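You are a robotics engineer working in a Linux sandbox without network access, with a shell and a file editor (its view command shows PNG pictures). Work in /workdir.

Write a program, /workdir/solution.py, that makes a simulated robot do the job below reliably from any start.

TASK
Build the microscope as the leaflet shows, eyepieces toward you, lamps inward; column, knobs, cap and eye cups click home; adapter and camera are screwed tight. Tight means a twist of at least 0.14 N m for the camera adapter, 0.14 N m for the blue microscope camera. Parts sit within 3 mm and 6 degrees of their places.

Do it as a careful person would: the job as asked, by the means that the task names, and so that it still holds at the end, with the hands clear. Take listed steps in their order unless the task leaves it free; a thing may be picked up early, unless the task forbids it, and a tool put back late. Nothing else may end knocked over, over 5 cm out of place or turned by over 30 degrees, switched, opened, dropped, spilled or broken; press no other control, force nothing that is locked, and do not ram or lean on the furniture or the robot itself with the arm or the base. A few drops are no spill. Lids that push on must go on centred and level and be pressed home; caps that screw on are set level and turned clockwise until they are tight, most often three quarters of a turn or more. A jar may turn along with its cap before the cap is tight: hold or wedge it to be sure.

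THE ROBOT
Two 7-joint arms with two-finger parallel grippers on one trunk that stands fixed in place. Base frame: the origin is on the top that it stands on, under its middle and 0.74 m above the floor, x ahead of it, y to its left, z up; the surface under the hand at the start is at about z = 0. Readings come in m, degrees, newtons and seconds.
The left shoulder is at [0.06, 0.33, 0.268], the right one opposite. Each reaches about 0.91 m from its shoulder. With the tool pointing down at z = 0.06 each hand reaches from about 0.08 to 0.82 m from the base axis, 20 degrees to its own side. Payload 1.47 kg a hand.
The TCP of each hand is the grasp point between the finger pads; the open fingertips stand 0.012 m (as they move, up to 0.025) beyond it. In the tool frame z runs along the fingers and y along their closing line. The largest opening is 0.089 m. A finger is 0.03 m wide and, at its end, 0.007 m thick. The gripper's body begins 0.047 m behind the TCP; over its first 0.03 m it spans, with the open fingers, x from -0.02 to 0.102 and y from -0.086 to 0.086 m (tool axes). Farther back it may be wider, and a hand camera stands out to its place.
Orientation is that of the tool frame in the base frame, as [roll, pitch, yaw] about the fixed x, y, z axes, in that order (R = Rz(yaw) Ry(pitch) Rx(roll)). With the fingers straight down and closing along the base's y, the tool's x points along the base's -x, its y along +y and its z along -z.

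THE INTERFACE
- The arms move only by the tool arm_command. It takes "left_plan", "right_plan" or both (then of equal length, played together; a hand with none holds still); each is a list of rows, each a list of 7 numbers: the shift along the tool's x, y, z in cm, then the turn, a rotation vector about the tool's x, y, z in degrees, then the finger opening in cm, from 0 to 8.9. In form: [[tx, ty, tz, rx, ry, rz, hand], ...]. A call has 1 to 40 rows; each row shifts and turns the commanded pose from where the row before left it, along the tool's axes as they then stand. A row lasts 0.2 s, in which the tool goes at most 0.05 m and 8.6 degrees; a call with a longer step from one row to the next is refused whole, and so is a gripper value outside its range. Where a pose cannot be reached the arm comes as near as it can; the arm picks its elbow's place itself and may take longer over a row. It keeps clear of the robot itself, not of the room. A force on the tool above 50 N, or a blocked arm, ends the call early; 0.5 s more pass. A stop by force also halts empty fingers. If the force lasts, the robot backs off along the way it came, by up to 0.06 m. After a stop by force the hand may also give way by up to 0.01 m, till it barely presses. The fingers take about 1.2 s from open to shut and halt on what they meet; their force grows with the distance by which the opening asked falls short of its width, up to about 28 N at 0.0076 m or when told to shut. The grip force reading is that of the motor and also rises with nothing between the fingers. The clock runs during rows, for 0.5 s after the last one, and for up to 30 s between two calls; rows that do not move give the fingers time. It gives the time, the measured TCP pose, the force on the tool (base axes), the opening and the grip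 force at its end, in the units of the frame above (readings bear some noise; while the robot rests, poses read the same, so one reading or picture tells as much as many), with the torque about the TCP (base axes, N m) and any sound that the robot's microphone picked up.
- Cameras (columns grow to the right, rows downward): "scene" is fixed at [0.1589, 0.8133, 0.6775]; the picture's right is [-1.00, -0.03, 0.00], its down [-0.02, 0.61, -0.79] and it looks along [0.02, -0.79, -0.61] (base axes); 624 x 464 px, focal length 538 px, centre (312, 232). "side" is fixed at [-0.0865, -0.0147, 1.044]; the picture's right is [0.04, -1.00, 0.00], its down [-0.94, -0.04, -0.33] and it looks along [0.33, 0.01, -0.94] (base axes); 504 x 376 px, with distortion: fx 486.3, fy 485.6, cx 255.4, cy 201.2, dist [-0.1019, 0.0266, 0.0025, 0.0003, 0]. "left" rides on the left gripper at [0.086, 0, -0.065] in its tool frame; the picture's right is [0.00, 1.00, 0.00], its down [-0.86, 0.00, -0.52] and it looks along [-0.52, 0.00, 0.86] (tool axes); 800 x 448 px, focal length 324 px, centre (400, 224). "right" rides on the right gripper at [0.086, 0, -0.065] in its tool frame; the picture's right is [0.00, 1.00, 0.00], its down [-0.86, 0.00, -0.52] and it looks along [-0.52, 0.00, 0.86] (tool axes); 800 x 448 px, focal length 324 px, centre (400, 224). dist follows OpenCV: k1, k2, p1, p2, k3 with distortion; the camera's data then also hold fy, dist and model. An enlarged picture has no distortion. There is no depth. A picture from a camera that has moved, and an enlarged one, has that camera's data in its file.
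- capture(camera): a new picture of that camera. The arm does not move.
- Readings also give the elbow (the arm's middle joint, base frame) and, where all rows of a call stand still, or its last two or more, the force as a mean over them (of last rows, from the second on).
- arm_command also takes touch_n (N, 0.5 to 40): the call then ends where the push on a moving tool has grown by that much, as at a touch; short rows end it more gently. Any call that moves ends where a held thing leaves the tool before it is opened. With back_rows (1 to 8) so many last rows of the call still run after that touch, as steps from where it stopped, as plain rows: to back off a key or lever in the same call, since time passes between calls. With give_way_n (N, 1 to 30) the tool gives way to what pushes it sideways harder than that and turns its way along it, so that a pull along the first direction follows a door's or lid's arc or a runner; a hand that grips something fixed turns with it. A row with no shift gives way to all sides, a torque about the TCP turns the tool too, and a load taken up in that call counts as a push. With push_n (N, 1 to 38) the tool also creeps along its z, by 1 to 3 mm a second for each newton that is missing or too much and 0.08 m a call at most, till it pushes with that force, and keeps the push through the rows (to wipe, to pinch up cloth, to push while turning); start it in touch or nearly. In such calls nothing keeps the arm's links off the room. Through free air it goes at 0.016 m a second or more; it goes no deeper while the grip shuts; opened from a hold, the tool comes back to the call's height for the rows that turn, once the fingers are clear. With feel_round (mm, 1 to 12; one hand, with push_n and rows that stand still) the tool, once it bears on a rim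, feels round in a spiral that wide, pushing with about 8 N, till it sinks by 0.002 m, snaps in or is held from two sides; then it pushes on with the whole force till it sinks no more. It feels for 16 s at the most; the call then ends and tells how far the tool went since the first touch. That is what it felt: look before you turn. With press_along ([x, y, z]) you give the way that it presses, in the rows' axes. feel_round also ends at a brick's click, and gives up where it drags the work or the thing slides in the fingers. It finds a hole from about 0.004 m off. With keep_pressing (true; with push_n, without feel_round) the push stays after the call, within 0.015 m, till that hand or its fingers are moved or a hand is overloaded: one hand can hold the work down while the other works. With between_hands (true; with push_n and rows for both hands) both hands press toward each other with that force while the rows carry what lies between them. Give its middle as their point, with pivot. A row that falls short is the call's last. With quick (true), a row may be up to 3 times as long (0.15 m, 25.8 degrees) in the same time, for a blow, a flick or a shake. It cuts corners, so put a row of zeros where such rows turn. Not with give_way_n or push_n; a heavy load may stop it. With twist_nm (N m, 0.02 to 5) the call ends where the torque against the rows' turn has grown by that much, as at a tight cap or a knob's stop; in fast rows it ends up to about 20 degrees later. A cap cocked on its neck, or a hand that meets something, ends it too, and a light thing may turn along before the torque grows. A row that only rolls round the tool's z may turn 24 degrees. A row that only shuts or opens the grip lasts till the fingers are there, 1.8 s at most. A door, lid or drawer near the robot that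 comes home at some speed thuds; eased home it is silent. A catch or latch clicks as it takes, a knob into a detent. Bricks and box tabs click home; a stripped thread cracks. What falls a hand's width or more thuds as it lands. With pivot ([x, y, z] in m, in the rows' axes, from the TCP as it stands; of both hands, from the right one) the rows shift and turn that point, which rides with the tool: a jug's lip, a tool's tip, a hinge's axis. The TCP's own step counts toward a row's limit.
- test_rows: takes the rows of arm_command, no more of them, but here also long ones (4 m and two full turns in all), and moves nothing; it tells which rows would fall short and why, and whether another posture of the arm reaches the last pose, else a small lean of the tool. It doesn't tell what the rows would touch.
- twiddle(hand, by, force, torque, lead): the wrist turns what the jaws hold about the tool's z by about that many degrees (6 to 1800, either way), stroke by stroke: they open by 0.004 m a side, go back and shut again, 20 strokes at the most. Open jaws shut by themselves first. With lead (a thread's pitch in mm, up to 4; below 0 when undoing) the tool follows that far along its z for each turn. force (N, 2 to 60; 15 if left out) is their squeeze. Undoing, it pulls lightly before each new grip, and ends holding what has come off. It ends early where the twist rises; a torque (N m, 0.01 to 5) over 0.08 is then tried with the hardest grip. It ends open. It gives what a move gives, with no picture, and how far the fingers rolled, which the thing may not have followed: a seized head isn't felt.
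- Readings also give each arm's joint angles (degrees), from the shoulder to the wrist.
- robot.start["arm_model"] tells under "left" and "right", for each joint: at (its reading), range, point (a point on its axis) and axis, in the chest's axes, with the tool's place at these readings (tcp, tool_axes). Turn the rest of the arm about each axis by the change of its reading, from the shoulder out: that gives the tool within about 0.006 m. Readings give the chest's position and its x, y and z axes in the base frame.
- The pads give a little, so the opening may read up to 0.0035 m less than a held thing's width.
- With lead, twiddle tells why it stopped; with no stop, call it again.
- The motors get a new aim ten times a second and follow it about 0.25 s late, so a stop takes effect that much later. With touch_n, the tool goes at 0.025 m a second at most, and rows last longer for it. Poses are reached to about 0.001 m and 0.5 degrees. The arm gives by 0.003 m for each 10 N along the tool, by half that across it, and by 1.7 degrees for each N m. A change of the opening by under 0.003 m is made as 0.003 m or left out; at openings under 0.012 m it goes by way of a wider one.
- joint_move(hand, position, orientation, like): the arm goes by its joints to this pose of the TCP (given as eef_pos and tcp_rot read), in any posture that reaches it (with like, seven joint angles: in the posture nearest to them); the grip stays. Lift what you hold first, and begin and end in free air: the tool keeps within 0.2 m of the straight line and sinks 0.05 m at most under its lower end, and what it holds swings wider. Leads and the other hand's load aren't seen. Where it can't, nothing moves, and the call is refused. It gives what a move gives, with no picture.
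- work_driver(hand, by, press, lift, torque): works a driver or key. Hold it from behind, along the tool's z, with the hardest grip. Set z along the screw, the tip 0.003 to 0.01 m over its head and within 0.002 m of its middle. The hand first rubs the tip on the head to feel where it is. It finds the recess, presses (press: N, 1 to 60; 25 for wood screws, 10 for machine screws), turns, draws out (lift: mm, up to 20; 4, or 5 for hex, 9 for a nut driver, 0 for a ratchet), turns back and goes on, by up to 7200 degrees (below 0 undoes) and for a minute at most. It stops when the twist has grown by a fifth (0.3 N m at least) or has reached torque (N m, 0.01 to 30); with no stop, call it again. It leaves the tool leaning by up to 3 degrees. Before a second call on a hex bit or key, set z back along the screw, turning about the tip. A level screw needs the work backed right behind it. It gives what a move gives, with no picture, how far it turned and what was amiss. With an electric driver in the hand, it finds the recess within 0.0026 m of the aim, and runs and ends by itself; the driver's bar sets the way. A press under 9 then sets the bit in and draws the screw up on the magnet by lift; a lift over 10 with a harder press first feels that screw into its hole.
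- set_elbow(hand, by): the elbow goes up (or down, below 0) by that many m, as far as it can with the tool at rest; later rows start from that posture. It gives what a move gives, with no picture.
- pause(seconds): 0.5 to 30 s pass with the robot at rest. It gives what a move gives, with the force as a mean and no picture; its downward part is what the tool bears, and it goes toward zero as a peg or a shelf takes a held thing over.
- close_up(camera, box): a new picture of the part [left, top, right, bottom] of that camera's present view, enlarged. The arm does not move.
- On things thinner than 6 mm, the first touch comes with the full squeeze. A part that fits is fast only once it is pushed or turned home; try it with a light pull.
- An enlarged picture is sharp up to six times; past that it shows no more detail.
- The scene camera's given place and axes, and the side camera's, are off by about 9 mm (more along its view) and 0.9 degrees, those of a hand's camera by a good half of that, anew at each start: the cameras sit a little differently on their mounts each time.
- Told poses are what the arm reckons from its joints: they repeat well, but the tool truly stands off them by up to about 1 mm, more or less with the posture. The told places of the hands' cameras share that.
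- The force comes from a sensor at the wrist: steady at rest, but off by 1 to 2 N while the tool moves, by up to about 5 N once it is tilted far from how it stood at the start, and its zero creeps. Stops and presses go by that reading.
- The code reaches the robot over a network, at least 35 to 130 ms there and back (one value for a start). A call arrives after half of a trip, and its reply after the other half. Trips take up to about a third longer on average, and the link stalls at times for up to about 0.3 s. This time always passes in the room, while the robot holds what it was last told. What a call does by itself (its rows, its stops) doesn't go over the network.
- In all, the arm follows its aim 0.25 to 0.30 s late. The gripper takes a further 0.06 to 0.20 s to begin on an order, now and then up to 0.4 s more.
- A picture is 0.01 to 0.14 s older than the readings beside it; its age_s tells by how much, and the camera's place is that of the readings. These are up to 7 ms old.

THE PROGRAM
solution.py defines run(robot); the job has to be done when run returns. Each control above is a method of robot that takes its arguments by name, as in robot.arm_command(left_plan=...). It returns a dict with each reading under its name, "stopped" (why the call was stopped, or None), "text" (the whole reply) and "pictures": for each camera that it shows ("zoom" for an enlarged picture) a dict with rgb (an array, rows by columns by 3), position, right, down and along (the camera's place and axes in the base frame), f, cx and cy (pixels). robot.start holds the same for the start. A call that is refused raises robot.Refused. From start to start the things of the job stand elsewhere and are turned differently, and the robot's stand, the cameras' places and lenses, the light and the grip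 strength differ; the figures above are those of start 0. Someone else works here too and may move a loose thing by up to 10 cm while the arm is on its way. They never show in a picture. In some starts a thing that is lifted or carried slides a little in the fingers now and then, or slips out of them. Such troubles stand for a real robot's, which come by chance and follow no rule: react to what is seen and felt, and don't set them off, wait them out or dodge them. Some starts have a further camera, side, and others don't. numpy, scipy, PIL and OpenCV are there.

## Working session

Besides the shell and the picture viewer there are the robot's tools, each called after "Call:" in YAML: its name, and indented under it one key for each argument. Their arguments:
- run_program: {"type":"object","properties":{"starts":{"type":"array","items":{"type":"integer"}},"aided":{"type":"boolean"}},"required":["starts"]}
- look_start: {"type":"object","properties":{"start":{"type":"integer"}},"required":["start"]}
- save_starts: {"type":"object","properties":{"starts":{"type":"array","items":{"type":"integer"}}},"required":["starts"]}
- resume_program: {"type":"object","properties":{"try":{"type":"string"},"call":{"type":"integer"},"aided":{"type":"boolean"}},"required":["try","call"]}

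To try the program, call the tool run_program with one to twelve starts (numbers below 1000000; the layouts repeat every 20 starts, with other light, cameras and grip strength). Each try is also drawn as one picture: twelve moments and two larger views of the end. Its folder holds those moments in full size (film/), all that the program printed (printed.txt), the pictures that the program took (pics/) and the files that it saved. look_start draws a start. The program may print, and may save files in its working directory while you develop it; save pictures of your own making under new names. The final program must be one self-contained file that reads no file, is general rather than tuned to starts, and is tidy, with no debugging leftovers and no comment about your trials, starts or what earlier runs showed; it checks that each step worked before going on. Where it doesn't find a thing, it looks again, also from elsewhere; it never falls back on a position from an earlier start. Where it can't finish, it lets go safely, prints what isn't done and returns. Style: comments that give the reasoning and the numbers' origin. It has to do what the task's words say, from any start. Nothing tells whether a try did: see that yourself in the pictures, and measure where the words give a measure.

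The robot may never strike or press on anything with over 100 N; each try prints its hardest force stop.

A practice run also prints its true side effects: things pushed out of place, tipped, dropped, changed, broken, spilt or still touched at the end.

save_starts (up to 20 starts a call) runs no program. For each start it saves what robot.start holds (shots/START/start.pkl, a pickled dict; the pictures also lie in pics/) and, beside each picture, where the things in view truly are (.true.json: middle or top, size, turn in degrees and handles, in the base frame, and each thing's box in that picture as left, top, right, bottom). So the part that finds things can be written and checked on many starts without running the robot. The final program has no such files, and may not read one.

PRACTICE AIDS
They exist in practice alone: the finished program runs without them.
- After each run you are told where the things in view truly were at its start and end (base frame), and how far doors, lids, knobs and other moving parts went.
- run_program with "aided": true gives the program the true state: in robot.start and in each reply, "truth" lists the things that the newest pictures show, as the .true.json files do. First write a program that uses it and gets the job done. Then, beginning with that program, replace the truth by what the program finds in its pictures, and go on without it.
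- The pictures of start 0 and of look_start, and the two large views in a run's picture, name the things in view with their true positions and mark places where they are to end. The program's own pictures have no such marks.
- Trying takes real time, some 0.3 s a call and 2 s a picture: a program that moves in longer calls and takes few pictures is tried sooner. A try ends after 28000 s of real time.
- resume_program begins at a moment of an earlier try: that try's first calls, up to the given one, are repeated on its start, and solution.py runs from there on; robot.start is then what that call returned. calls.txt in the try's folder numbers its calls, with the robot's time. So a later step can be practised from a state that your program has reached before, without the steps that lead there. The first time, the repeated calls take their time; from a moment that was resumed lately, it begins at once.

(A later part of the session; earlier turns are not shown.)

```bash
cd /workdir && python3 dev/ev.py 030 | cut -c1-220; cat dev/lg.sh
```

```text
## 030_start1
2@116: search 5 calls [-0.4 0.4 11.5]->[-1.5 -0.1 -0.]
2@121: The left clip: it is turned by 13 degrees.
4@192: search 2 calls [-0.3 -0.3 154.2]->[-0. 0.4 -0.4]
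5@217: search 2 calls [0.2 0.4 112.]->[0.9 0.7 -0.]
5@222: The focus arm: it sits 3.6 mm and 2 degrees off.
5@246: search 2 calls [0.1 0.1 111.9]->[1.1 -0.3 -0.4]
6@265: hold 0.62/0.95 [-0.   0.   1.9 -0.  -2.9 -0. ]
11@411: r stopped in row 4 (right hand): the held thing left the tool; the commanded pose is now the
11@411: The objective: it slipped out of the fingers.
11@453: The objective: not to be seen: objective lens.
log(=====,i,seat.name,real@663: FAILED objective Failure("the objective couldnt be fitted in 7 tries")
## 030_start3
3@143: search 5 calls [-0.4 1.8 28.]->[-0.9 0.6 2.1]
4@169: search 2 calls [0. 0. 154.8]->[0. 0.1 -0.6]
5@194: search 2 calls [0.8 -0.5 111.8]->[0.9 0.1 -1.1]
6@215: hold 0.74/0.96 [ 0.6  0.1  1.6 -0.  -3.4 -0.1]
7@239: hold 0.62/0.95 [-1.8 -0.   1.4  0.  -1.8  0. ]
9@351: r 0.0006, -0.0015, -0.0161], stopped in row 3 (right hand): it sank and bears again, or is h
9@351: search 26 calls [0.7 0.3 20.2]->[-0.6 0.1 -0.1]
11@402: r heard: pop, TOUCH]
12@419: hold 0.68/0.68 [-0.1  0.  -0.1  0.  -0.1  0. ]
17@617: r stopped in row 4 (right hand): the held thing left the tool; the commanded pose is now the
17@617: The left eye cup: it slipped out of the fingers.
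17@664: The left eye cup: not to be seen: eye cup.
log(=====,i,seat.name,real@894: FAILED left eye cup Failure("the left eye cup couldnt be fitted in 7 tries")
## 030_start4
0@49: The stage plate: it isnt where it was seen.
4@177: search 3 calls [0.4 -0.1 154.1]->[-0.1 0.8 0.1]
5@227: search 27 calls [-0.1 -0.1 111.7]->[-0.1 1.4 94.]
5@227: The focus arm: it sticks 94 mm short of home.
5@234: hold 0.45/0.91 [ 0.9  0.   0.1  0.  -2.5 -0.1]
5@247: search 7 calls [-0. 0.1 112.5]->[-0.1 1.1 88.1]
5@247: The focus arm: it sticks 88 mm short of home.
5@277: search 2 calls [-0.7 0.6 111.2]->[1.1 0.8 -0.8]
6@295: hold 0.57/0.96 [-1.6  0.   1.3 -0.  -2.3 -0. ]
7@330: search 5 calls [11.3 0.1 -0.1]->[0.2 0.2 0.5]
9@409: search 5 calls [0.4 1. 19.7]->[-0.6 0.1 -0.6]
11@459: r heard: pop, TOUCH]
12@488: search 6 calls [0. -0.4 24.3]->[-2.8 -0. -2.7]
12@493: The head: it sits 6.1 mm and 1 degrees off.
12@531: l heard: pop]
15@694: l heard: pop, TOUCH]
15@699: The left eyepiece: it isnt to be seen in its place.
15@699: The left eyepiece: theres no room to take it or to set it in.
log(=====,i,seat.name,real@699: FAILED left eyepiece Failure("the left eyepiece couldnt be fitted in 7 tries")
## 030_start7
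4@162: search 2 calls [-0.6 -0.2 154.5]->[-0.1 0.3 -0.4]
5@187: search 2 calls [-0.2 -0.2 111.4]->[1.9 -0.2 -0.4]
5@192: The focus arm: it sits 2.6 mm and 1 degrees off.
5@216: search 2 calls [0.2 -0.1 112.9]->[1.4 -0.9 -0.1]
6@236: hold 0.69/0.97 [-1.8  0.1  1.9 -0.  -2.4 -0. ]
7@260: hold 0.64/0.96 [-1.1 -0.   1.3  0.  -2.3 -0. ]
13@435: l heard: pop]
14@583: l heard: snap, stops so far: 1, the hardest at 50 N, stopped in row 19 (left hand): the forc
14@590: l heard: pop, stops so far: 1, the hardest at 50 N]
15@657: r heard: pop, stops so far: 1, the hardest at 50 N]
17@732: r stops so far: 1, the hardest at 50 N, stopped in row 1 (right hand): the held thing left t
18@807: l heard: pop, snap, stops so far: 1, the hardest at 50 N, TOUCH]
18@809: l stops so far: 1, the hardest at 50 N, stopped in row 3 (left hand): the held thing left th
18@809: The right eye cup: the left hand fell 26 mm short.
18@818: The right eye cup: the left hand fell 16 mm short.
18@842: r heard: pop, stops so far: 1, the hardest at 50 N]
18@867: done [snap, snap, snap, snap, pop, snap, pop, snap, pop, snap, pop, snap, pop, snap, snap, pop, snap, snap, pop] []
#!/bin/bash
# lg.sh run [from-step-regex] [to-step-regex] : compact log
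sed -n "/===== ${2:-0} /,/===== ${3:-999} /p" /workdir/runs/$1/log.txt | grep -v "File \|Traceback\|^    [a-z^~]" | sed "s/\[ */[/g; s/  */ /g; s/ \]/]/g; s/'//g" | cut -c1-${W:-230}
```

```bash
cd /workdir && W=190 bash dev/lg.sh 030_start3 11 12 | tail -32; echo ------; W=190 bash dev/lg.sh 030_start4 11 13 | sed -n '14,75p'
```

```text
380 ===== 11 objective real 1341
380 CHOSE right lean 0 w 58 yaw 30 turn 0 0.6s
381 r 1 t718 p [253.2 28.3 168.5] y-90 F [0.7 -0.4 -0.4] M [0.07, 0.11, 0.0] w71.6 
382 r swing t721 p [322.9 -21.5 249.1] y-30 F [0. -0.4 -0.4] M [0.06, 0.01, 0.0] w71.6 q [48 -13 2 127 0 66 79] 
383 r swing t723 p [391.3 -72.3 136.4] y30 F [0.4 -0.4 -0.3] M [0.07, 0.06, 0.01] w71.6 q [45 -2 -7 136 0 46 8] [LIKE [38. -2. 0. 136. -0. 46. 8.]]
384 SEE objective lens [384] True met [0.98] moved [-0.3 -0.2 -0.1 0. -0. 0.] at [390.3 -72.8 3.9 0. -0. 0.2]
385 r 17 {touch_n: 6} t728 p [389.8 -72.6 66.3] y30 F [0.5 -0.4 -0.3] M [0.07, 0.08, 0.0] w71.6 
386 SEE objective lens [386] True met [0.93] moved [-0.2 -0.1 0.2 0. -0. -0.] at [390. -72.9 4.1 0. -0. 0.2]
386 SEE objective lens [384, 386] True met [0.96] moved [0.3 0.2 0.2 0. 0. 0.] at [390.4 -72.7 4.3 0. -0. 0.2]
387 r 1 t730 p [390. -72.5 66.5] y30 F [0.4 -0.4 -0.1] M [0.08, 0.08, 0.01] w58.0 
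388 r 4 {touch_n: 25} t731 p [390.5 -73.1 74.6] y30 F [-0.2 -0.7 -1.5] M [0.1, -0.03, 0.0] w58.0 
389 r 4 t733 p [390.7 -73.5 114.2] y30 F [0.3 -0.3 -1.5] M [0.06, 0.05, 0.0] w58.0 
390 r swing t735 p [323.8 9.9 286.2] y30 F [0.3 -0.9 -1.5] M [0.14, 0.06, 0.0] w58.0 q [55 -10 -2 118 -1 72 23] 
391 r swing t736 p [256.4 90.9 285.4] y30 F [0.1 -0.8 -1.5] M [0.12, 0.01, 0.01] w58.0 q [60 -3 6 111 -1 71 36] [LIKE [66. -3. 0. 111. -1. 72. 36.]]
392 SEE focus arm [392] True met [0.84, 0.26, 0.24, 0.1, 0.2] moved [0.5 -0.2 0.5 0. 0.4 -0.] at [374.1 90.3 93.3 -0.1 -0.9 0.]
393 r 3 t738 p [259.1 90.4 281.] y30 F [0.5 -0.7 -1.3] M [0.11, 0.07, 0.0] w58.0 
394 r 17 {touch_n: 6} t742 p [258.1 90. 213.1] y30 F [0.6 -0.4 -1.4] M [0.06, 0.08, 0.01] w58.0 
395 SEE focus arm [392, 395] True met [0.85, 0.27, 0.26, 0.16, 0.24] moved [0. -0. 0. -0. 0.1 -0.] at [374. 90.2 93.1 -0.1 -0.8 0.]
395 HOLD 395 [0.87] moved [-0.5 -0. -0.1 0.1 0.1 -0.]
396 r 5 {touch_n: 5} t744 p [260.2 90.6 206.6] y30 F [0.5 -0.4 -1.1] M [0.07, 0.08, 0.0] w58.0 
401 CREEP [0.4 0.1 0.] -> [0.5 0.2 0.] 0.1 p [260.4 90.7 197.8] F [0.6 -0.3 -1.4]
401 in off [0.1 0. 42.2]
402 r 30 {touch_n: 8} t758 p [259.8 90.3 154.8] y30 F [-1.1 -0.8 -1.] M [0.05, 0.12, 0.01] w58.0 [heard: pop, TOUCH]
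402 out off [-1.3 -0.4 -0.8]
403 r 1 t758 p [260.4 89.6 154.8] y30 F [0.2 -0.7 -0.1] M [0.11, 0.03, 0.01] w70.3 [heard: snap]
404 r 5 t760 p [260. 90.4 225.6] y30 F [0.1 -0.5 -0.4] M [0.08, 0.02, 0.0] w70.3 
405 SEE focus arm [405] True met [0.79, 0.37, 0.46, 0.15, 0.41] moved [0.1 -0.1 -0.3 0.1 -0.3 0.] at [374.4 90.1 93.4 -0. -1.1 0.]
405 SEE objective lens [405] True met [0.97] moved [1.2 0.2 0.1 0.3 -0.1 -0.] at [261. 89.9 92.7 -0.1 -0.4 0.]
405 FIT None [-0.5 -0.1 -0.5 -0.1 0.7 -0.] 
405 ===== 12 head real 1418
------
449 SEE focus arm [449] True met [0.85, 0.24, 0.85, 0.17, 0.86] moved [0.5 -1.9 1. 0.1 0.4 0.] at [373. 88.6 93.5 -0.2 -0.8 -0.3]
450 r 3 t873 p [258.9 89.7 280.6] y30 F [1.4 -0.8 -1.2] M [0.12, 0.2, -0.02] w58.1 
451 r 16 {touch_n: 6} t877 p [258.1 90. 213.5] y30 F [0.9 -0.4 -1.6] M [0.06, 0.12, -0.02] w58.1 
452 SEE focus arm [449, 452] True met [0.83, 0.24, 0.24, 0.38, 0.26] moved [-0.1 0.1 0. -0. 0.2 -0.] at [372.8 88.7 93.2 -0.2 -0.6 -0.3]
452 HOLD 452 [0.87] moved [-0.2 -0. 0.1 0.1 0.2 0.]
453 r 5 {touch_n: 5} t879 p [259. 89.4 206.7] y30 F [0.8 -0.5 -1.3] M [0.07, 0.11, -0.03] w58.1 
458 CREEP [0. -0.5 0.] -> [-0.4 -0. -0.] 0.1 p [258.7 89.9 198.] F [1.1 -0.4 -1.4]
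458 in off [-0.3 -0. 42.1]
459 r 30 {touch_n: 8} t892 p [259.2 89.5 155.2] y30 F [-0.5 -0.9 -0.6] M [0.08, 0.2, -0.02] w58.1 [heard: pop, TOUCH]
459 out off [-0.4 -0.4 -0.7]
460 r 1 t894 p [259.6 89.7 155.7] y30 F [0.7 -0.7 0.2] M [0.1, 0.11, -0.02] w70.3 [heard: snap]
461 r 5 t896 p [258.6 90.1 225.4] y30 F [0.7 -0.4 -0.1] M [0.07, 0.11, -0.03] w70.3 
462 SEE focus arm [462] True met [0.84, 0.42, 0.48, 0.12, 0.23] moved [-0.2 -0.1 -0. 0.1 -0.2 0.] at [372.8 88.6 93.7 -0.1 -0.9 -0.3]
462 SEE objective lens [462] True met [0.99] moved [0.5 0.3 0.5 0.2 0. -0.] at [259.9 89.2 93.7 -0.1 -0.5 -0.3]
462 FIT None [0. -0.1 -0.2 -0.1 0.4 -0.] 
462 ===== 12 head real 1714
462 CHOSE right lean 0 w 56 yaw 0 turn 0 0.2s
463 r 1 t897 p [258.6 90.1 225.3] y30 F [0.7 -0.4 -0.1] M [0.05, 0.1, -0.03] w70.3 
464 r swing t900 p [406.2 -178.6 136.5] y0 F [0.8 -0.6 -0.2] M [0.09, 0.12, -0.02] w70.3 q [27 -10 -4 144 -1 46 24] 
465 SEE microscope head [465] True met [0.83, 0.51, 0.83, 0.38, 0.36, 0.44, 0.29, 0.11, 0.11, 0.1, 0.11] moved [-1. 0.3 0.2 -0.1 0.1 -0.1] at [388.7 -179. 6.2 -0.1 0.1 -0.]
466 r 17 {touch_n: 6} t907 p [406.2 -180.5 66.4] y0 F [0.6 -0.3 -0.2] M [0.03, 0.08, -0.02] w70.3 
467 SEE microscope head [467] True met [0.77, 0.67, 0.76, 0.33, 0.33, 0.76, 0.64, 0.28, 0.49, 0.18, 0.17] moved [0. 0.1 -0.2 -0.2 -0.6 -0.1] at [388.8 -178.8 6. -0.3 -0.5 -0.1]
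467 SEE microscope head [465, 467] True met [0.73, 0.62, 0.64, 0.36, 0.37, 0.65, 0.64, 0.2, 0.19, 0.09, 0.13] moved [0.3 -0.2 0.2 -0. 0. 0.4] at [389.1 -179.1 6.1 -0.3 -0.5 0.3]
468 r 3 t912 p [405.4 -178.3 66.3] y0 F [0.9 -0.1 0.2] M [0.02, 0.14, -0.03] w70.3 
469 r 1 t914 p [405.4 -178.4 66.3] y0 F [-1.2 -0.6 4.3] M [0.16, 0.4, 0.02] w55.9 
470 r 9 {touch_n: 25} t916 p [405.1 -178.1 93.6] y0 F [0.9 -0.4 -5.2] M [0.06, 0.04, -0.03] w55.9 
471 r 5 t918 p [404.6 -178.8 173.5] y0 F [0.4 -0.2 -5.2] M [0.04, -0.03, -0.03] w55.9 
472 r swing t921 p [275.4 88. 296.4] y-0 F [0.6 -0.6 -5.1] M [0.09, 0.0, -0.02] w55.9 q [56 -2 7 108 0 74 63] [LIKE [63. -1. 0. 107. -0. 74. 63.]]
473 SEE objective lens [473] True met [1.0] moved [0.4 0.3 0. -0. -0.2 0.] at [260.4 89.5 93.7 -0.2 -0.7 -0.3]
474 r 3 t923 p [274.7 90.9 291.] y-0 F [0.4 -0.2 -5.1] M [0.03, -0.03, -0.02] w55.9 
475 r 17 {touch_n: 6} t927 p [274.8 89.1 223.5] y-0 F [0.8 -0.1 -4.8] M [0.02, 0.03, -0.02] w55.9 
476 SEE objective lens [473, 476] True met [0.99] moved [0.1 -0. 0.4 0.1 -0.6 0.] at [261.1 89.5 94.1 -0.1 -1.3 -0.3]
476 HOLD 476 [0.71, 0.66, 0.4, 0.24, 0.24, 0.53, 0.66, 0.27, 0.19, 0.4, 0.34, 0.25, 0.19] moved [0. 0.2 -0.1 0.1 -0.1 -0.]
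477 r 5 {touch_n: 5} t930 p [275.1 89.9 217.1] y0 F [0.8 -0.3 -5.] M [0.05, 0.02, -0.02] w55.9 
482 CREEP [0. 0.1 0.] -> [0.1 0.1 0.] 0.2 p [275.4 89.9 208.6] F [0.7 -0.3 -5.3]
482 in off [0. -0.4 24.3]
483 r 24 {touch_n: 8} t940 p [275.9 90. 203.6] y0 F [0.8 -0.2 -4.1] M [0.04, 0.03, -0.03] w55.9 [heard: pop, TOUCH]
484 r 4 t941 p [275.2 89.7 205.9] y0 F [0.6 -0.3 -5.1] M [0.05, 0.0, -0.02] w55.9 [heard: snap]
486 CREEP [1. -0.2 0.] -> [0.2 -0.2 0.] -0.6 p [274.3 89.7 207.5] F [0.3 -0.3 -4.9]
487 r 23 {touch_n: 8} t947 p [274.7 90.2 199.] y0 F [-0.3 -0.2 -4.6] M [0.08, 0.11, -0.03] w55.9 [heard: pop, TOUCH]
488 r 17 {touch_n: 9} t951 p [273.3 90.1 181.6] y0 F [-3.3 -0.8 0.8] M [0.01, 0.15, -0.04] w55.9 
488 out off [-2.8 -0. -2.7]
489 r 1 t952 p [273.2 89.9 182.] y0 F [0.9 -0.2 0.1] M [0.03, 0.13, -0.02] w67.7 
490 r 5 t954 p [273.1 89.9 247.7] y0 F [0.8 -0.4 -0.4] M [0.06, 0.11, -0.02] w67.7 
491 SEE objective lens [491] True met [] moved [0. 0. 0. -0. -0. -0.] at [261.1 89.5 94.1 -0.1 -1.3 -0.3]
491 SEE microscope head [491] True met [0.76, 0.38, 0.65, 0.35, 0.32, 0.29, 0.44, 0.11, 0.12, 0.09, 0.1] moved [-0.6 0. -0.8 0.1 -1.2 -0.1] at [257.1 89.5 120.6 -0.2 -2.3 0.]
491 FIT sits 5.6 mm and 1 degrees off [-3.4 -0. -3.5 -0.1 -1. 0.3] head 0.1 -0.3
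492 r 4 t958 p [273.2 40.2 273.1] y0 F [0.8 -0.2 0.] M [0.02, 0.11, -0.02] w67.7 
493 SEE objective lens [491, 493] True met [] moved [0. 0. 0. -0. -0. -0.] at [261.1 89.5 94.1 -0.1 -1.3 -0.3]
493 SEE microscope head [491, 493] True met [0.67, 0.47, 0.58, 0.33, 0.32, 0.42, 0.44, 0.12, 0.11, 0.07, 0.1] moved [-0.5 0.2 -0.3 0.1 0.1 -0.1] at [256.6 89.7 120.2 -0.2 -2.1 -0.1]
493 FIT sits 6.1 mm and 1 degrees off [-3.9 0.2 -3.8 -0.1 -0.8 0.3] head 0.1 -0.1
493 PRINT The head: it sits 6.1 mm and 1 degrees off.
493 CHOSE left lean 0 w 56 yaw -0 turn 0 0.2s
494 r swing t963 p [429.5 -359.8 400.3] y0 F [1. -0.3 0.1] M [0.04, 0.15, -0.02] w67.7 q [-5 -19 0 108 0 91 -5] 
495 l 1 t965 p [299.6 619.3 349.6] y50 F [0.3 0.5 -0.3] M [-0.07, 0.03, -0.01] w70.3 
496 l swing t968 p [268.1 89.2 250.9] y0 F [0.1 0.6 -0.3] M [-0.12, 0.01, -0.02] w70.3 q [48 -32 2 143 -1 68 50] 
497 SEE microscope head [497] True met [0.77, 0.67, 0.25, 0.52, 0.38, 0.24, 0.21, 0.14, 0.13, 0.11, 0.1] moved [0.1 -0. -0.8 -0.1 0. -0.] at [256.7 89.7 119.4 -0.2 -2.1 -0.1]
498 l 18 {touch_n: 6} t974 p [271.8 90.1 179.9] y0 F [0.5 0.5 0.1] M [-0.08, 0.06, -0.01] w70.3 
499 SEE microscope head [499] True met [0.73, 0.63, 0.74, 0.29, 0.3, 0.59, 0.65, 0.51, 0.47, 0.16, 0.15] moved [0. 0.2 -0.3 -0.1 -0.6 -0.2] at [256.7 89.8 119.1 -0.3 -2.8 -0.3]
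499 SEE microscope head [497, 499] True met [0.68, 0.47, 0.37, 0.32, 0.34, 0.3, 0.59, 0.18, 0.15, 0.11, 0.11] moved [0.1 0.1 0. 0.1 -0. 0.1] at [256.8 89.9 119.1 -0.2 -2.8 -0.2]
500 l 1 t979 p [271.6 90.1 179.9] y-0 F [-0.8 0.6 2.4] M [0.0, 0.02, 0.03] w55.9 
501 l 9 {touch_n: 25} t981 p [270. 90.1 207.7] y-0 F [0.2 0.4 -5.4] M [-0.06, -0.07, -0.01] w55.9 
```

```bash
cd /workdir && W=175 bash dev/lg.sh 030_start7 13 99 | awk '($1>=428 && $1<=437) || ($1>=570 && $1<=596) || ($1>=648 && $1<=664)'
```

```text
428 r 3 t794 p [312.7 -74.1 34.8] y-180 F [0.4 0. 0.3] M [-0.03, 0.03, 0.0] w43.7 
429 r 1 t795 p [312.7 -74.1 34.7] y-180 F [0.5 0.2 0.1] M [-0.06, 0.05, 0.0] w29.5 
430 r 4 {touch_n: 25} t796 p [312.8 -74.2 42.2] y-180 F [0.1 0.1 -0.1] M [-0.05, -0.02, 0.0] w29.5 
431 l 1 t798 p [299.4 619.7 349.] y50 F [-0.2 0.2 0.5] M [-0.04, -0.03, 0.01] w0.0 
432 l swing t800 p [231.6 209.7 208.8] y71 F [-5. 0.7 1.7] M [0.2, -0.22, 0.77] w0.0 q [-27 -17 -1 162 47 102 25] 
433 SEE microscope head [433] True met [0.65, 0.56, 0.48, 0.61, 0.71, 0.46, 0.55, 0.25, 0.36, 0.2, 0.12] moved [1. -2.7 0.3 -0. 0. 0.5] at [260. 88. 123.2 0. -0.6 0.3]
434 l 11 {touch_n: 3} t804 p [223.3 170.8 199.7] y73 F [-5.2 0.8 1.9] M [0.21, -0.24, 0.82] w0.0 
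435 l 13 {touch_n: 5} t807 p [219.5 162. 199.3] y72 F [-5.3 0.4 1.8] M [0.19, -0.24, 0.81] w0.0 [heard: pop]
436 r 4 t809 p [313. -74.3 82.4] y-180 F [0.4 0.3 -0.3] M [-0.07, 0.05, 0.0] w29.5 
437 r swing t811 p [295.5 6.3 333.8] y-165 F [0.3 0.3 -0.5] M [-0.07, 0.0, 0.0] w29.3 q [53 -13 2 114 0 80 -141] [LIKE [57. -13. -2. 114. -0. 80. -140.]]
570 r 2 t1161 p [270.5 92. 269.6] y-67 F [-0.6 -1. 0.2] M [0.0, -0.08, 0.15] w42.0 
571 r 2 t1162 p [270.5 92.2 269.6] y-69 F [-0.3 -0.9 0.7] M [-0.08, -0.07, 0.17] w42.0 
572 r 2 t1163 p [270.3 92.3 269.5] y-71 F [-0.1 -1.6 0.4] M [-0.05, -0.09, 0.2] w42.0 
573 r 1 t1164 p [270.3 92.3 269.5] y-72 F [-0.3 0.2 0.1] M [-0.07, -0.06, 0.01] w54.0 
574 r 5 t1166 p [267.1 93.1 339.7] y-72 F [-0.4 0.4 0.4] M [-0.09, -0.07, 0.0] w54.0 
575 l 4 t1167 p [229.6 208. 204.9] y71 F [-5.6 0.5 1.2] M [0.13, -0.25, 0.85] w0.0 
576 SEE camera adapter [576] True met [] moved [0. 0. 0. -0. -0. 0.] at [274.4 93.4 204.8 0.8 -3. 23.5]
576 SEE microscope camera [576] True met [0.99] moved [-0.6 -0.3 -1.6 1.4 -0.2 0.2] at [272.8 92.3 229.1 0.4 -3.1 19.1]
576 FIT None [-0.6 -0.3 -1.6 -0.5 0. -4.4] head 21.8 0.2
576 CHOSE left lean 0 w 0 yaw -0 turn 0 1.4s
577 r swing t1172 p [428.9 -360.8 400.6] y-0 F [-0.1 0.3 0.] M [-0.09, -0.03, 0.0] w54.0 q [-4 -19 0 108 0 91 -4] 
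578 l 1 t1173 p [229.6 207.9 204.9] y71 F [-5.7 0.2 1.2] M [0.13, -0.24, 0.84] w0.0 
579 l swing t1176 p [368. 85.3 301.6] y-0 F [0. -0.6 0.2] M [0.06, -0.04, 0.0] w0.0 q [37 -16 2 121 -1 76 39] 
580 SEE column cap [580] True met [0.98] moved [0.2 0.5 -0. -0. 1.3 0.3] at [368.3 90.4 195.2 1.6 1.2 -0.1]
581 l 15 {touch_n: 6} t1179 p [369. 90. 241.2] y-0 F [0. 0.2 0.2] M [-0.04, -0.02, 0.01] w0.0 
582 l 16 {touch_n: 3} t1182 p [369.5 89.7 234.] y-0 F [-0.5 0.4 0.6] M [-0.04, -0.04, 0.01] w0.0 [TOUCH]
583 l 25 {touch_n: 28} t1186 p [372.1 88.1 232.] y0 F [-1.7 0.2 1.8] M [0.04, -0.11, -0.01] w0.0 [heard: snap, stops so far: 1, the hardest at 50 N, stopped in row 19 (left ha
584 l 5 t1188 p [368.4 85.3 301.3] y-0 F [-0.3 0.2 0.2] M [-0.05, -0.07, -0.01] w0.0 [stops so far: 1, the hardest at 50 N]
585 SEE microscope head [585] True met [0.36, 0.23, 0.33, 0.2, 0.18, 0.24, 0.36, 0.26, 0.89] moved [0.1 1.6 -0.9 -0.4 -0.1 -21.5] at [257. 91.8 117.6 0.3 -2.4 0.1]
586 l 1 t1190 p [368.3 85.3 301.1] y-0 F [-0.4 0.1 0.2] M [-0.04, -0.07, -0.02] w0.0 [stops so far: 1, the hardest at 50 N]
587 l swing t1192 p [275.7 192. 167.8] y66 F [-5.5 0.7 1.6] M [0.18, -0.25, 0.84] w0.0 q [-15 -3 -5 156 54 92 20] [stops so far: 1, the hardest at 50 N, LIKE [-20. -3. 0. 156.
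588 SEE microscope head [588] True met [0.35, 0.52, 0.11, 0.41, 0.31, 0.14, 0.59, 0.12, 0.23, 0.27, 0.18] moved [0.4 -2.6 2.1 0.7 1.3 -6.7] at [257.4 89.2 119.7 1.2 -1. -6.7]
589 l 11 {touch_n: 3} t1196 p [265.5 153.4 160.8] y71 F [-5.5 0.7 1.2] M [0.11, -0.23, 0.84] w0.0 [stops so far: 1, the hardest at 50 N]
590 l 13 {touch_n: 5} t1199 p [264.3 143.1 158.5] y72 F [-4.9 2. 1.1] M [0.17, -0.26, 0.84] w0.0 [heard: pop, stops so far: 1, the hardest at 50 N]
591 l 4 t1201 p [275.3 191.9 167.] y65 F [-5.9 0.4 1.3] M [0.13, -0.26, 0.86] w0.0 [stops so far: 1, the hardest at 50 N]
592 SEE microscope head [592] True met [0.78, 0.31, 0.78, 0.75, 0.54, 0.83, 0.22, 0.43, 0.25, 0.17, 0.14] moved [-2.2 -1.6 0.2 -0.8 -1.2 0.6] at [255. 87.9 119.8 0.3 -2.2 -6.1
593 l swing t1204 p [299.4 620.2 349.9] y50 F [-0.2 0.8 0.] M [-0.07, -0.05, 0.01] w0.0 q [-49 -20 -2 116 0 83 0] [stops so far: 1, the hardest at 50 N]
594 r 1 t1206 p [429.1 -360.2 400.4] y-0 F [-0.2 0.5 0.3] M [-0.11, -0.05, 0.0] w0.0 [stops so far: 1, the hardest at 50 N]
595 r swing t1209 p [272.8 -13.1 169.] y-66 F [-0.6 0.7 1.2] M [-0.17, 0.0, -0.09] w0.0 q [12 -3 9 158 90 77 24] [stops so far: 1, the hardest at 50 N, LIKE [21. -3. 0. 158. 9
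596 SEE microscope head [596] True met [0.63, 0.48, 0.28, 0.68, 0.41, 0.46, 0.67, 0.28, 0.4, 0.29, 0.25] moved [0.7 3.5 0.6 0.5 -0.3 2.3] at [256. 91.3 120.5 0.8 -2.6 -3.8]
648 l 16 {touch_n: 3} t1317 p [369.5 89.6 232.4] y59 F [-0.7 0.5 0.9] M [-0.04, -0.06, 0.01] w0.0 [stops so far: 1, the hardest at 50 N, TOUCH]
649 l 25 {touch_n: 28} t1321 p [371.8 88.1 232.3] y60 F [-1.3 1. 1.4] M [-0.12, -0.09, -0.02] w0.0 [heard: snap, stops so far: 1, the hardest at 50 N, TOUCH]
650 l 5 t1323 p [370.4 88.6 300.6] y60 F [-0.7 0.3 0.1] M [-0.05, -0.13, 0.01] w0.0 [stops so far: 1, the hardest at 50 N]
651 SEE microscope head [651] True met [0.57, 0.48, 0.23, 0.24, 0.4, 0.51, 0.15, 0.16, 0.1, 0.13, 0.11] moved [1.6 0.5 1.4 0.7 0.9 5.8] at [259. 91.1 120.9 0.6 -1.8 3.9]
652 l swing t1328 p [299.4 620.5 349.6] y50 F [-0.6 0.3 0.1] M [-0.06, -0.11, 0.0] w0.0 q [-49 -20 -1 117 0 83 0] [stops so far: 1, the hardest at 50 N]
653 r 1 t1329 p [429.3 -360.1 399.9] y-0 F [-0.3 0.5 0.4] M [-0.12, -0.06, -0.01] w0.0 [stops so far: 1, the hardest at 50 N]
654 r swing t1332 p [229. -31.7 205.9] y-67 F [-0.7 0.5 1.5] M [-0.21, -0.02, -0.12] w0.0 q [0 -23 19 168 90 84 33] [stops so far: 1, the hardest at 50 N]
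655 SEE microscope head [655] True met [0.62, 0.38, 0.26, 0.41, 0.6, 0.35, 0.43, 0.17, 0.25, 0.23, 0.23] moved [1.1 -2. 2.3 -0.2 0.9 -1.6] at [260.1 89.1 123.2 0.4 -0.8 2.3]
656 r 10 {touch_n: 3} t1335 p [222.6 5.9 200.3] y-71 F [-0.7 0.5 1.7] M [-0.25, -0.04, -0.12] w0.0 [stops so far: 1, the hardest at 50 N]
657 r 16 {touch_n: 5} t1339 p [219.2 19.1 197.5] y-71 F [-1. -0.8 1.8] M [-0.17, -0.01, -0.13] w0.0 [heard: pop, stops so far: 1, the hardest at 50 N]
658 r 4 t1341 p [228.9 -31. 205.9] y-66 F [-0.7 0.6 1.4] M [-0.2, -0.02, -0.13] w0.0 [stops so far: 1, the hardest at 50 N]
659 SEE microscope head [659] True met [0.45, 0.23, 0.67, 0.53, 0.24, 0.26, 0.65, 0.31, 0.38, 0.25, 0.31] moved [-3.7 3.1 -1.7 0.1 -1.8 -0.7] at [256.4 92.1 121.5 0.5 -2.6 1.6
660 r swing t1345 p [429.7 -360.9 400.4] y0 F [0. 0.3 0.4] M [-0.09, -0.01, -0.01] w0.0 q [-5 -19 0 108 0 91 -5] [stops so far: 1, the hardest at 50 N]
661 l 1 t1346 p [299.7 620.3 349.8] y50 F [-0.6 0.2 0.2] M [-0.04, -0.11, -0.01] w0.0 [stops so far: 1, the hardest at 50 N]
662 l swing t1349 p [274.6 192.7 171.6] y64 F [-5.9 1.1 1.7] M [0.17, -0.29, 0.91] w0.0 q [-21 -4 2 157 54 93 20] [stops so far: 1, the hardest at 50 N]
663 SEE microscope head [663] True met [0.71, 0.42, 0.38, 0.38, 0.71, 0.68, 0.26, 0.64, 0.22, 0.23, 0.26] moved [-0.5 -2.1 -2. -0.2 0.1 0.1] at [256. 90. 119.4 0.3 -2.5 1.8]
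664 l 11 {touch_n: 3} t1352 p [264.9 153.3 160.6] y66 F [-5.8 0.6 1.5] M [0.16, -0.27, 0.86] w0.0 [stops so far: 1, the hardest at 50 N]
```

```bash
cd /workdir && W=175 bash dev/lg.sh 030_start7 13 99 | awk '($1>=722 && $1<=760) || ($1>=800 && $1<=846)' | grep -v "swing"
```

```text
722 SEE microscope head [722] True met [0.53, 0.31, 0.35, 0.32, 0.51, 0.35, 0.39, 0.15, 0.16, 0.16, 0.26] moved [0.9 -3.2 1.8 0.2 0.9 -0.3] at [261.7 88.2 123.2 0.2 -2. 2.3]
723 r 10 {touch_n: 3} t1476 p [222.9 5.8 200.1] y-67 F [-0.7 0.6 0.9] M [-0.15, 0.0, -0.11] w0.0 [stops so far: 1, the hardest at 50 N]
724 r 16 {touch_n: 5} t1480 p [219.5 18.9 197.5] y-67 F [-0.6 0.4 0.8] M [-0.13, 0.01, -0.11] w0.0 [heard: pop, stops so far: 1, the hardest at 50 N]
725 r 4 t1481 p [228.8 -29.3 205.8] y-61 F [-0.7 0.6 1.2] M [-0.19, 0.0, -0.12] w0.0 [stops so far: 1, the hardest at 50 N]
726 SEE microscope head [726] True met [0.44, 0.24, 0.75, 0.47, 0.26, 0.28, 0.64, 0.18, 0.48, 0.22, 0.29] moved [-5.7 3.2 -1.6 0.2 -0.8 -2.7] at [255.9 91.2 121.4 0.5 -2.8 -0.
726 ===== 17 left eye cup real 3090
726 CHOSE right lean 24 w 36 yaw 0 turn 330 10.6s
727 r 1 t1495 p [228.8 -29.2 205.7] y-61 F [-0.6 0.8 1.1] M [-0.18, 0.0, -0.09] w49.9 [stops so far: 1, the hardest at 50 N]
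729 SEE eye cup [729] True met [0.92] moved [-0.9 1. 0.7 -0. -0. -0.] at [267.5 -276.3 4.7 -0. -0. 0.]
730 r 16 {touch_n: 6} t1502 p [276.5 -276.8 35.] y0 F [0.4 0.5 0.5] M [-0.12, 0.02, 0.01] w49.9 [stops so far: 1, the hardest at 50 N]
731 SEE eye cup [731] True met [0.99] moved [-0.2 0.1 0.2 0. -0. 0.] at [267.2 -276.1 4.9 0. -0. 0.]
731 SEE eye cup [729, 731] True met [0.95] moved [0.6 -0.1 0.2 -0. -0. 0.] at [267.8 -276.2 5.1 0. -0. 0.]
732 r 1 t1504 p [276.4 -276.8 34.6] y0 F [0.2 -0.2 2.4] M [-0.22, 0.0, 0.03] w34.3 [stops so far: 1, the hardest at 50 N, stopped in row 1 (right hand): the held thing left th
733 r 4 {touch_n: 25} t1506 p [276.5 -276.8 42.7] y0 F [0.6 0.5 0.2] M [-0.12, 0.06, 0.0] w33.6 [stops so far: 1, the hardest at 50 N]
734 r 5 t1508 p [276.2 -276.2 121.9] y0 F [0.2 0.8 0.2] M [-0.17, 0.0, 0.02] w33.6 [stops so far: 1, the hardest at 50 N]
736 r 5 t1513 p [116.5 117.1 332.5] y-28 F [0. 0.4 0.] M [-0.1, 0.0, -0.02] w33.6 [stops so far: 1, the hardest at 50 N]
737 SEE eyepiece [737] True met [0.93] moved [1.1 0.2 -0.8 -0.2 -0.3 -0.1] at [215. 121.8 194.7 0.1 -38.4 -0.3]
738 r 3 t1515 p [119.7 117.3 327.9] y-28 F [-0.4 0.5 0.6] M [-0.12, -0.03, -0.04] w33.6 [stops so far: 1, the hardest at 50 N]
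739 r 17 {touch_n: 6} t1519 p [161. 117.2 274.9] y-28 F [-0.2 0.2 0.2] M [-0.08, -0.03, -0.02] w33.6 [stops so far: 1, the hardest at 50 N]
740 SEE eyepiece [737, 740] True met [0.91] moved [-0. 0. -0.1 -0.2 -0.2 -0.1] at [215.2 121.7 194.8 -0.1 -38.6 -0.3]
740 HOLD 740 [0.6, 0.61, 0.74, 0.41, 0.43, 0.56, 0.55, 0.49, 0.44, 0.62, 0.73, 0.51, 0.44] moved [-0.8 1.1 0.9 0. -0. 0.]
741 r 5 {touch_n: 5} t1521 p [166.3 118.2 271.5] y-28 F [-0.2 0.2 0.] M [-0.07, -0.04, -0.03] w36.0 [stops so far: 1, the hardest at 50 N]
742 HOLD 742 [0.93] moved [0.1 -0.9 -0.3 0.1 0. 0.]
743 r 4 {touch_n: 4} t1523 p [167.8 117.7 269.2] y-28 F [0.1 0.5 -0.1] M [-0.11, 0.01, -0.03] w36.0 [stops so far: 1, the hardest at 50 N]
744 r 4 {touch_n: 4} t1524 p [167.8 117.6 268.2] y-28 F [0.2 0.9 0.3] M [-0.18, 0.03, -0.04] w36.0 [stops so far: 1, the hardest at 50 N]
745 r 4 {touch_n: 4} t1526 p [169.1 117.3 266.1] y-28 F [0.2 0.6 0.1] M [-0.14, 0.03, -0.03] w36.0 [stops so far: 1, the hardest at 50 N]
746 r 4 {touch_n: 4} t1527 p [170.3 116.6 265.4] y-28 F [0.1 0.5 0.2] M [-0.12, 0.0, -0.03] w36.0 [stops so far: 1, the hardest at 50 N]
747 r 4 {touch_n: 4} t1528 p [172.3 117.3 262.9] y-28 F [0.1 0.3 0.2] M [-0.1, 0.02, -0.02] w36.0 [stops so far: 1, the hardest at 50 N]
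747 CREEP [0.8 0.9 0.6] -> [0.2 0. 0.1] -0.8 p [172.3 117.3 262.9] F [0.1 0.3 0.2]
747 in off [0.2 0.1 8.2]
748 r 17 {touch_n: 3} t1530 p [175.7 117.3 258.9] y-28 F [-0.7 0. 0.4] M [-0.09, -0.01, -0.01] w36.0 [stops so far: 1, the hardest at 50 N, TOUCH]
748 out off [0.3 0. 3.]
749 r 1 t1532 p [174.6 117. 259.1] y-28 F [-0.2 0.4 0.4] M [-0.11, -0.01, -0.03] w51.1 [stops so far: 1, the hardest at 50 N]
750 r 5 t1533 p [131.2 118.1 313.9] y-28 F [0. 0.2 0.1] M [-0.08, 0.0, -0.02] w51.6 [stops so far: 1, the hardest at 50 N]
751 SEE eyepiece [751] True met [] moved [-0. -0. -0. -0. 0. -0.] at [215.2 121.7 194.8 -0.1 -38.6 -0.3]
751 SEE eye cup [751] True met [0.88] moved [-1.4 0.5 -2. -0.3 -0. 0.] at [188. 122.4 228. -0.4 -38.5 -0.4]
751 FIT None [-1.1 0.5 1. -0.3 0.1 0.] head -0.2 1.1
751 CHOSE left lean 0 w 27 yaw 114 turn 0 1.7s
753 r 5 t1540 p [429.4 -359.9 400.] y0 F [0.4 0.9 0.1] M [-0.19, 0.04, -0.01] w51.1 [stops so far: 1, the hardest at 50 N]
754 l 1 t1542 p [299.8 620.5 349.3] y50 F [-0.4 0.2 -0.1] M [-0.04, -0.07, 0.01] w26.9 [stops so far: 1, the hardest at 50 N]
757 SEE eye cup [757] True met [0.69, 0.32, 0.46, 0.72, 0.33] moved [0.8 1.4 -1.6 0.1 0.3 2.] at [188.7 123.7 226.4 0.3 -38.2 1.5]
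758 l 15 {touch_n: 6} t1552 p [156.5 123.3 266.5] y116 F [-3.8 1.8 0.2] M [-0.19, -0.46, -0.16] w26.9 [stops so far: 1, the hardest at 50 N]
759 l 17 {touch_n: 3} t1554 p [162. 123.1 259.9] y116 F [-4.8 1.5 0.9] M [-0.17, -0.48, -0.14] w26.9 [stops so far: 1, the hardest at 50 N, TOUCH]
760 l 17 {touch_n: 17} t1558 p [163.5 122.8 258.6] y115 F [-5.2 1.3 1.4] M [-0.15, -0.49, -0.12] w25.9 [heard: snap, stops so far: 1, the hardest at 50 N, TOUCH]
800 r 5 t1640 p [429.4 -359.1 399.2] y0 F [-0.1 0.9 0.1] M [-0.19, -0.03, 0.0] w49.9 [stops so far: 1, the hardest at 50 N]
801 l 1 t1642 p [299.7 620.2 349.8] y50 F [-0.5 0. 0.] M [0.0, -0.11, 0.01] w26.9 [stops so far: 1, the hardest at 50 N]
804 SEE eye cup [804] True met [0.83, 0.41, 0.84, 0.65, 0.37] moved [0.8 1.4 -1.1 0. 0.5 0.2] at [194.2 62.2 232. -0.2 -36.1 -2.]
805 l 15 {touch_n: 6} t1651 p [164.5 63.3 273.6] y178 F [-4.5 1.3 0.] M [-0.13, -0.57, -0.11] w26.9 [stops so far: 1, the hardest at 50 N]
806 l 17 {touch_n: 3} t1654 p [169. 62.7 266.3] y178 F [-4.5 1.4 0.7] M [-0.14, -0.53, -0.1] w26.9 [stops so far: 1, the hardest at 50 N, TOUCH]
807 l 17 {touch_n: 17} t1657 p [171.5 59.4 265.2] y178 F [-5. 2.2 2.] M [-0.11, -0.52, -0.06] w24.0 [heard: pop, snap, stops so far: 1, the hardest at 50 N, TOUCH]
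808 l 22 {touch_n: 24} t1662 p [177.2 54.2 259.2] y178 F [-15. -1.1 17.8] M [-0.38, -0.73, -0.22] w29.3 [stops so far: 1, the hardest at 50 N]
809 l 5 t1663 p [140.8 65.2 300.] y177 F [-3.3 1.2 -0.1] M [-0.13, -0.44, -0.09] w25.7 [stops so far: 1, the hardest at 50 N, stopped in row 3 (left hand): the held thing left
809 PRINT The right eye cup: the left hand fell 26 mm short.
810 l 3 t1665 p [126.5 62.5 322.2] y177 F [-3.8 1.4 0.] M [-0.14, -0.48, -0.12] w25.7 [stops so far: 1, the hardest at 50 N]
810 CHOSE left lean 0 w 27 yaw 178 turn 0 2.0s
811 l 1 t1667 p [126.6 62.6 322.1] y177 F [-3.8 1.4 0.] M [-0.14, -0.48, -0.12] w25.7 [stops so far: 1, the hardest at 50 N]
813 SEE eye cup [813] False met [0.2, 0.2, 0.18, 0.17, 0.21] moved [0. 0. 0. -0. 0. 0.] at [194.2 62.2 232. -0.2 -36.1 -2.]
814 l 14 {touch_n: 6} t1672 p [163.9 63.2 272.7] y178 F [-4.3 1.2 0.1] M [-0.14, -0.53, -0.1] w25.7 [stops so far: 1, the hardest at 50 N]
815 l 16 {touch_n: 3} t1676 p [172. 63.1 261.5] y178 F [-4.2 1.4 0.1] M [-0.16, -0.51, -0.09] w25.7 [stops so far: 1, the hardest at 50 N]
816 l 17 {touch_n: 17} t1680 p [175.2 60.1 258.5] y178 F [-5.3 1.8 2.3] M [-0.2, -0.51, -0.13] w25.7 [stops so far: 1, the hardest at 50 N, TOUCH]
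817 l 22 {touch_n: 24} t1685 p [179.9 52.9 255.2] y178 F [-18.2 -5. 18.3] M [-0.58, -0.35, -0.31] w28.1 [stops so far: 1, the hardest at 50 N]
818 l 5 t1686 p [135.9 67.5 307.6] y177 F [-3.7 1.4 -0.2] M [-0.15, -0.48, -0.14] w25.7 [stops so far: 1, the hardest at 50 N]
818 PRINT The right eye cup: the left hand fell 16 mm short.
819 l 3 t1688 p [128.6 64. 321.3] y177 F [-3.9 1.4 -0.2] M [-0.16, -0.52, -0.13] w25.7 [stops so far: 1, the hardest at 50 N]
819 CHOSE left lean 0 w 27 yaw 178 turn 0 1.6s
820 l 1 t1690 p [128.6 64. 321.3] y177 F [-3.9 1.2 0.] M [-0.15, -0.5, -0.11] w25.7 [stops so far: 1, the hardest at 50 N]
822 SEE eye cup [822] False met [0.2, 0.19, 0.17, 0.24, 0.25] moved [0. 0. 0. -0. 0. 0.] at [194.2 62.2 232. -0.2 -36.1 -2.]
823 l 14 {touch_n: 6} t1695 p [164.3 63.1 273.1] y178 F [-3.9 1.3 0.2] M [-0.14, -0.51, -0.11] w25.7 [stops so far: 1, the hardest at 50 N]
824 l 16 {touch_n: 3} t1698 p [172.6 63.1 261.2] y178 F [-4.1 1.6 0.3] M [-0.18, -0.51, -0.11] w25.7 [stops so far: 1, the hardest at 50 N]
825 l 17 {touch_n: 17} t1702 p [174.8 61.6 259.4] y178 F [-6. 1.1 2.6] M [-0.17, -0.5, -0.13] w25.7 [stops so far: 1, the hardest at 50 N, TOUCH]
826 l 22 {touch_n: 24} t1706 p [175.2 58.8 259.1] y178 F [-6.3 1.4 3.3] M [-0.08, -0.51, -0.07] w25.7 [stops so far: 1, the hardest at 50 N, TOUCH]
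827 l 5 t1707 p [129. 64.5 320.4] y178 F [-4.3 1.4 0.1] M [-0.16, -0.54, -0.11] w25.7 [stops so far: 1, the hardest at 50 N]
827 CHOSE left lean 0 w 0 yaw 59 turn 0 0.4s
828 l 1 t1709 p [129.1 64.5 320.4] y178 F [-4.1 1.7 -0.2] M [-0.2, -0.54, -0.14] w0.0 [stops so far: 1, the hardest at 50 N]
830 l 4 t1715 p [370.3 86.4 300.4] y59 F [-0.6 0. 0.4] M [0.0, -0.1, -0.01] w0.0 [stops so far: 1, the hardest at 50 N]
831 SEE column cap [831] True met [1.0] moved [0. 1.5 -0.6 -0.3 -0.8 0.4] at [367. 91.5 193.3 1.7 0.8 -0.9]
832 l 15 {touch_n: 6} t1719 p [368. 89.8 238.7] y59 F [-0.5 -0.1 0.7] M [0.01, -0.1, 0.0] w0.0 [stops so far: 1, the hardest at 50 N]
833 l 16 {touch_n: 3} t1722 p [367.7 90.3 232.3] y59 F [-1.1 0.3 1.1] M [-0.03, -0.12, 0.0] w0.0 [stops so far: 1, the hardest at 50 N, TOUCH]
834 l 25 {touch_n: 28} t1726 p [369.1 90.3 232.1] y59 F [-0.1 1.6 2.4] M [-0.02, -0.1, 0.0] w0.0 [heard: snap, stops so far: 1, the hardest at 50 N, TOUCH]
835 l 5 t1728 p [369.3 86.1 299.4] y59 F [-0.3 0.2 -0.1] M [-0.02, -0.05, 0.0] w0.0 [stops so far: 1, the hardest at 50 N]
836 SEE microscope head [836] True met [0.13, 0.13, 0.24, 0.18, 0.07, 0.38, 0.08, 0.5, 0.08, 0.23, 0.09] moved [0.4 -0.5 0.5 -0.1 0.4 19.4] at [260.5 90.9 121.7 0. -1.7 17.6]
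838 r 1 t1734 p [429.5 -359.2 399.2] y0 F [0.2 0.8 0.1] M [-0.16, 0.01, -0.01] w0.0 [stops so far: 1, the hardest at 50 N]
840 SEE microscope head [840] True met [0.7, 0.71, 0.3, 0.65, 0.61, 0.18, 0.33, 0.2, 0.45, 0.2, 0.29] moved [0.5 -1.5 0.8 0.3 0.7 -0.] at [261.4 89.6 122.5 0.2 -1. 17.6]
841 r 10 {touch_n: 3} t1741 p [225.2 -3.5 201.8] y-71 F [-0.8 0.7 0.8] M [-0.13, 0.01, -0.14] w0.0 [stops so far: 1, the hardest at 50 N]
842 r 26 {touch_n: 5} t1747 p [219.2 19. 197.3] y-71 F [-0.9 -1.2 1.7] M [-0.1, 0.03, -0.05] w0.0 [heard: pop, stops so far: 1, the hardest at 50 N]
843 r 5 t1748 p [233.4 -39.2 207.8] y-66 F [-0.6 0.9 1.] M [-0.16, 0.02, -0.11] w0.0 [stops so far: 1, the hardest at 50 N]
844 SEE microscope head [844] True met [0.36, 0.22, 0.35, 0.23, 0.18, 0.17, 0.3, 0.25, 0.55, 0.16, 0.57] moved [-0.6 -0.4 -2.9 0.3 -0.7 -22.5] at [261. 89. 119.7 0.7 -1.6 -4.9
846 l 1 t1753 p [300.1 620.3 349.7] y50 F [-0.8 0.2 0.2] M [-0.02, -0.14, 0.01] w0.0 [stops so far: 1, the hardest at 50 N]
```

```bash
cd /workdir && ls runs/030_start7 runs/030_start7/film | head -60; ls runs/030_start7/pics | wc -l
```

```text
runs/030_start7:
calls.txt
film
film.png
log.txt
meta.pkl
pics
printed.txt
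solution.py
state_0.pkl
state_1.pkl
state_10.pkl
state_11.pkl
state_12.pkl
state_13.pkl
state_14.pkl
state_15.pkl
state_16.pkl
state_17.pkl
state_18.pkl
state_2.pkl
state_3.pkl
state_4.pkl
state_5.pkl
state_6.pkl
state_7.pkl
state_8.pkl
state_9.pkl
state_end.pkl

runs/030_start7/film:
00_0s.png
01_58s.png
02_144s.png
03_203s.png
04_310s.png
05_428s.png
06_656s.png
07_905s.png
08_1115s.png
09_1305s.png
10_1609s.png
11_1796s.png
354
```

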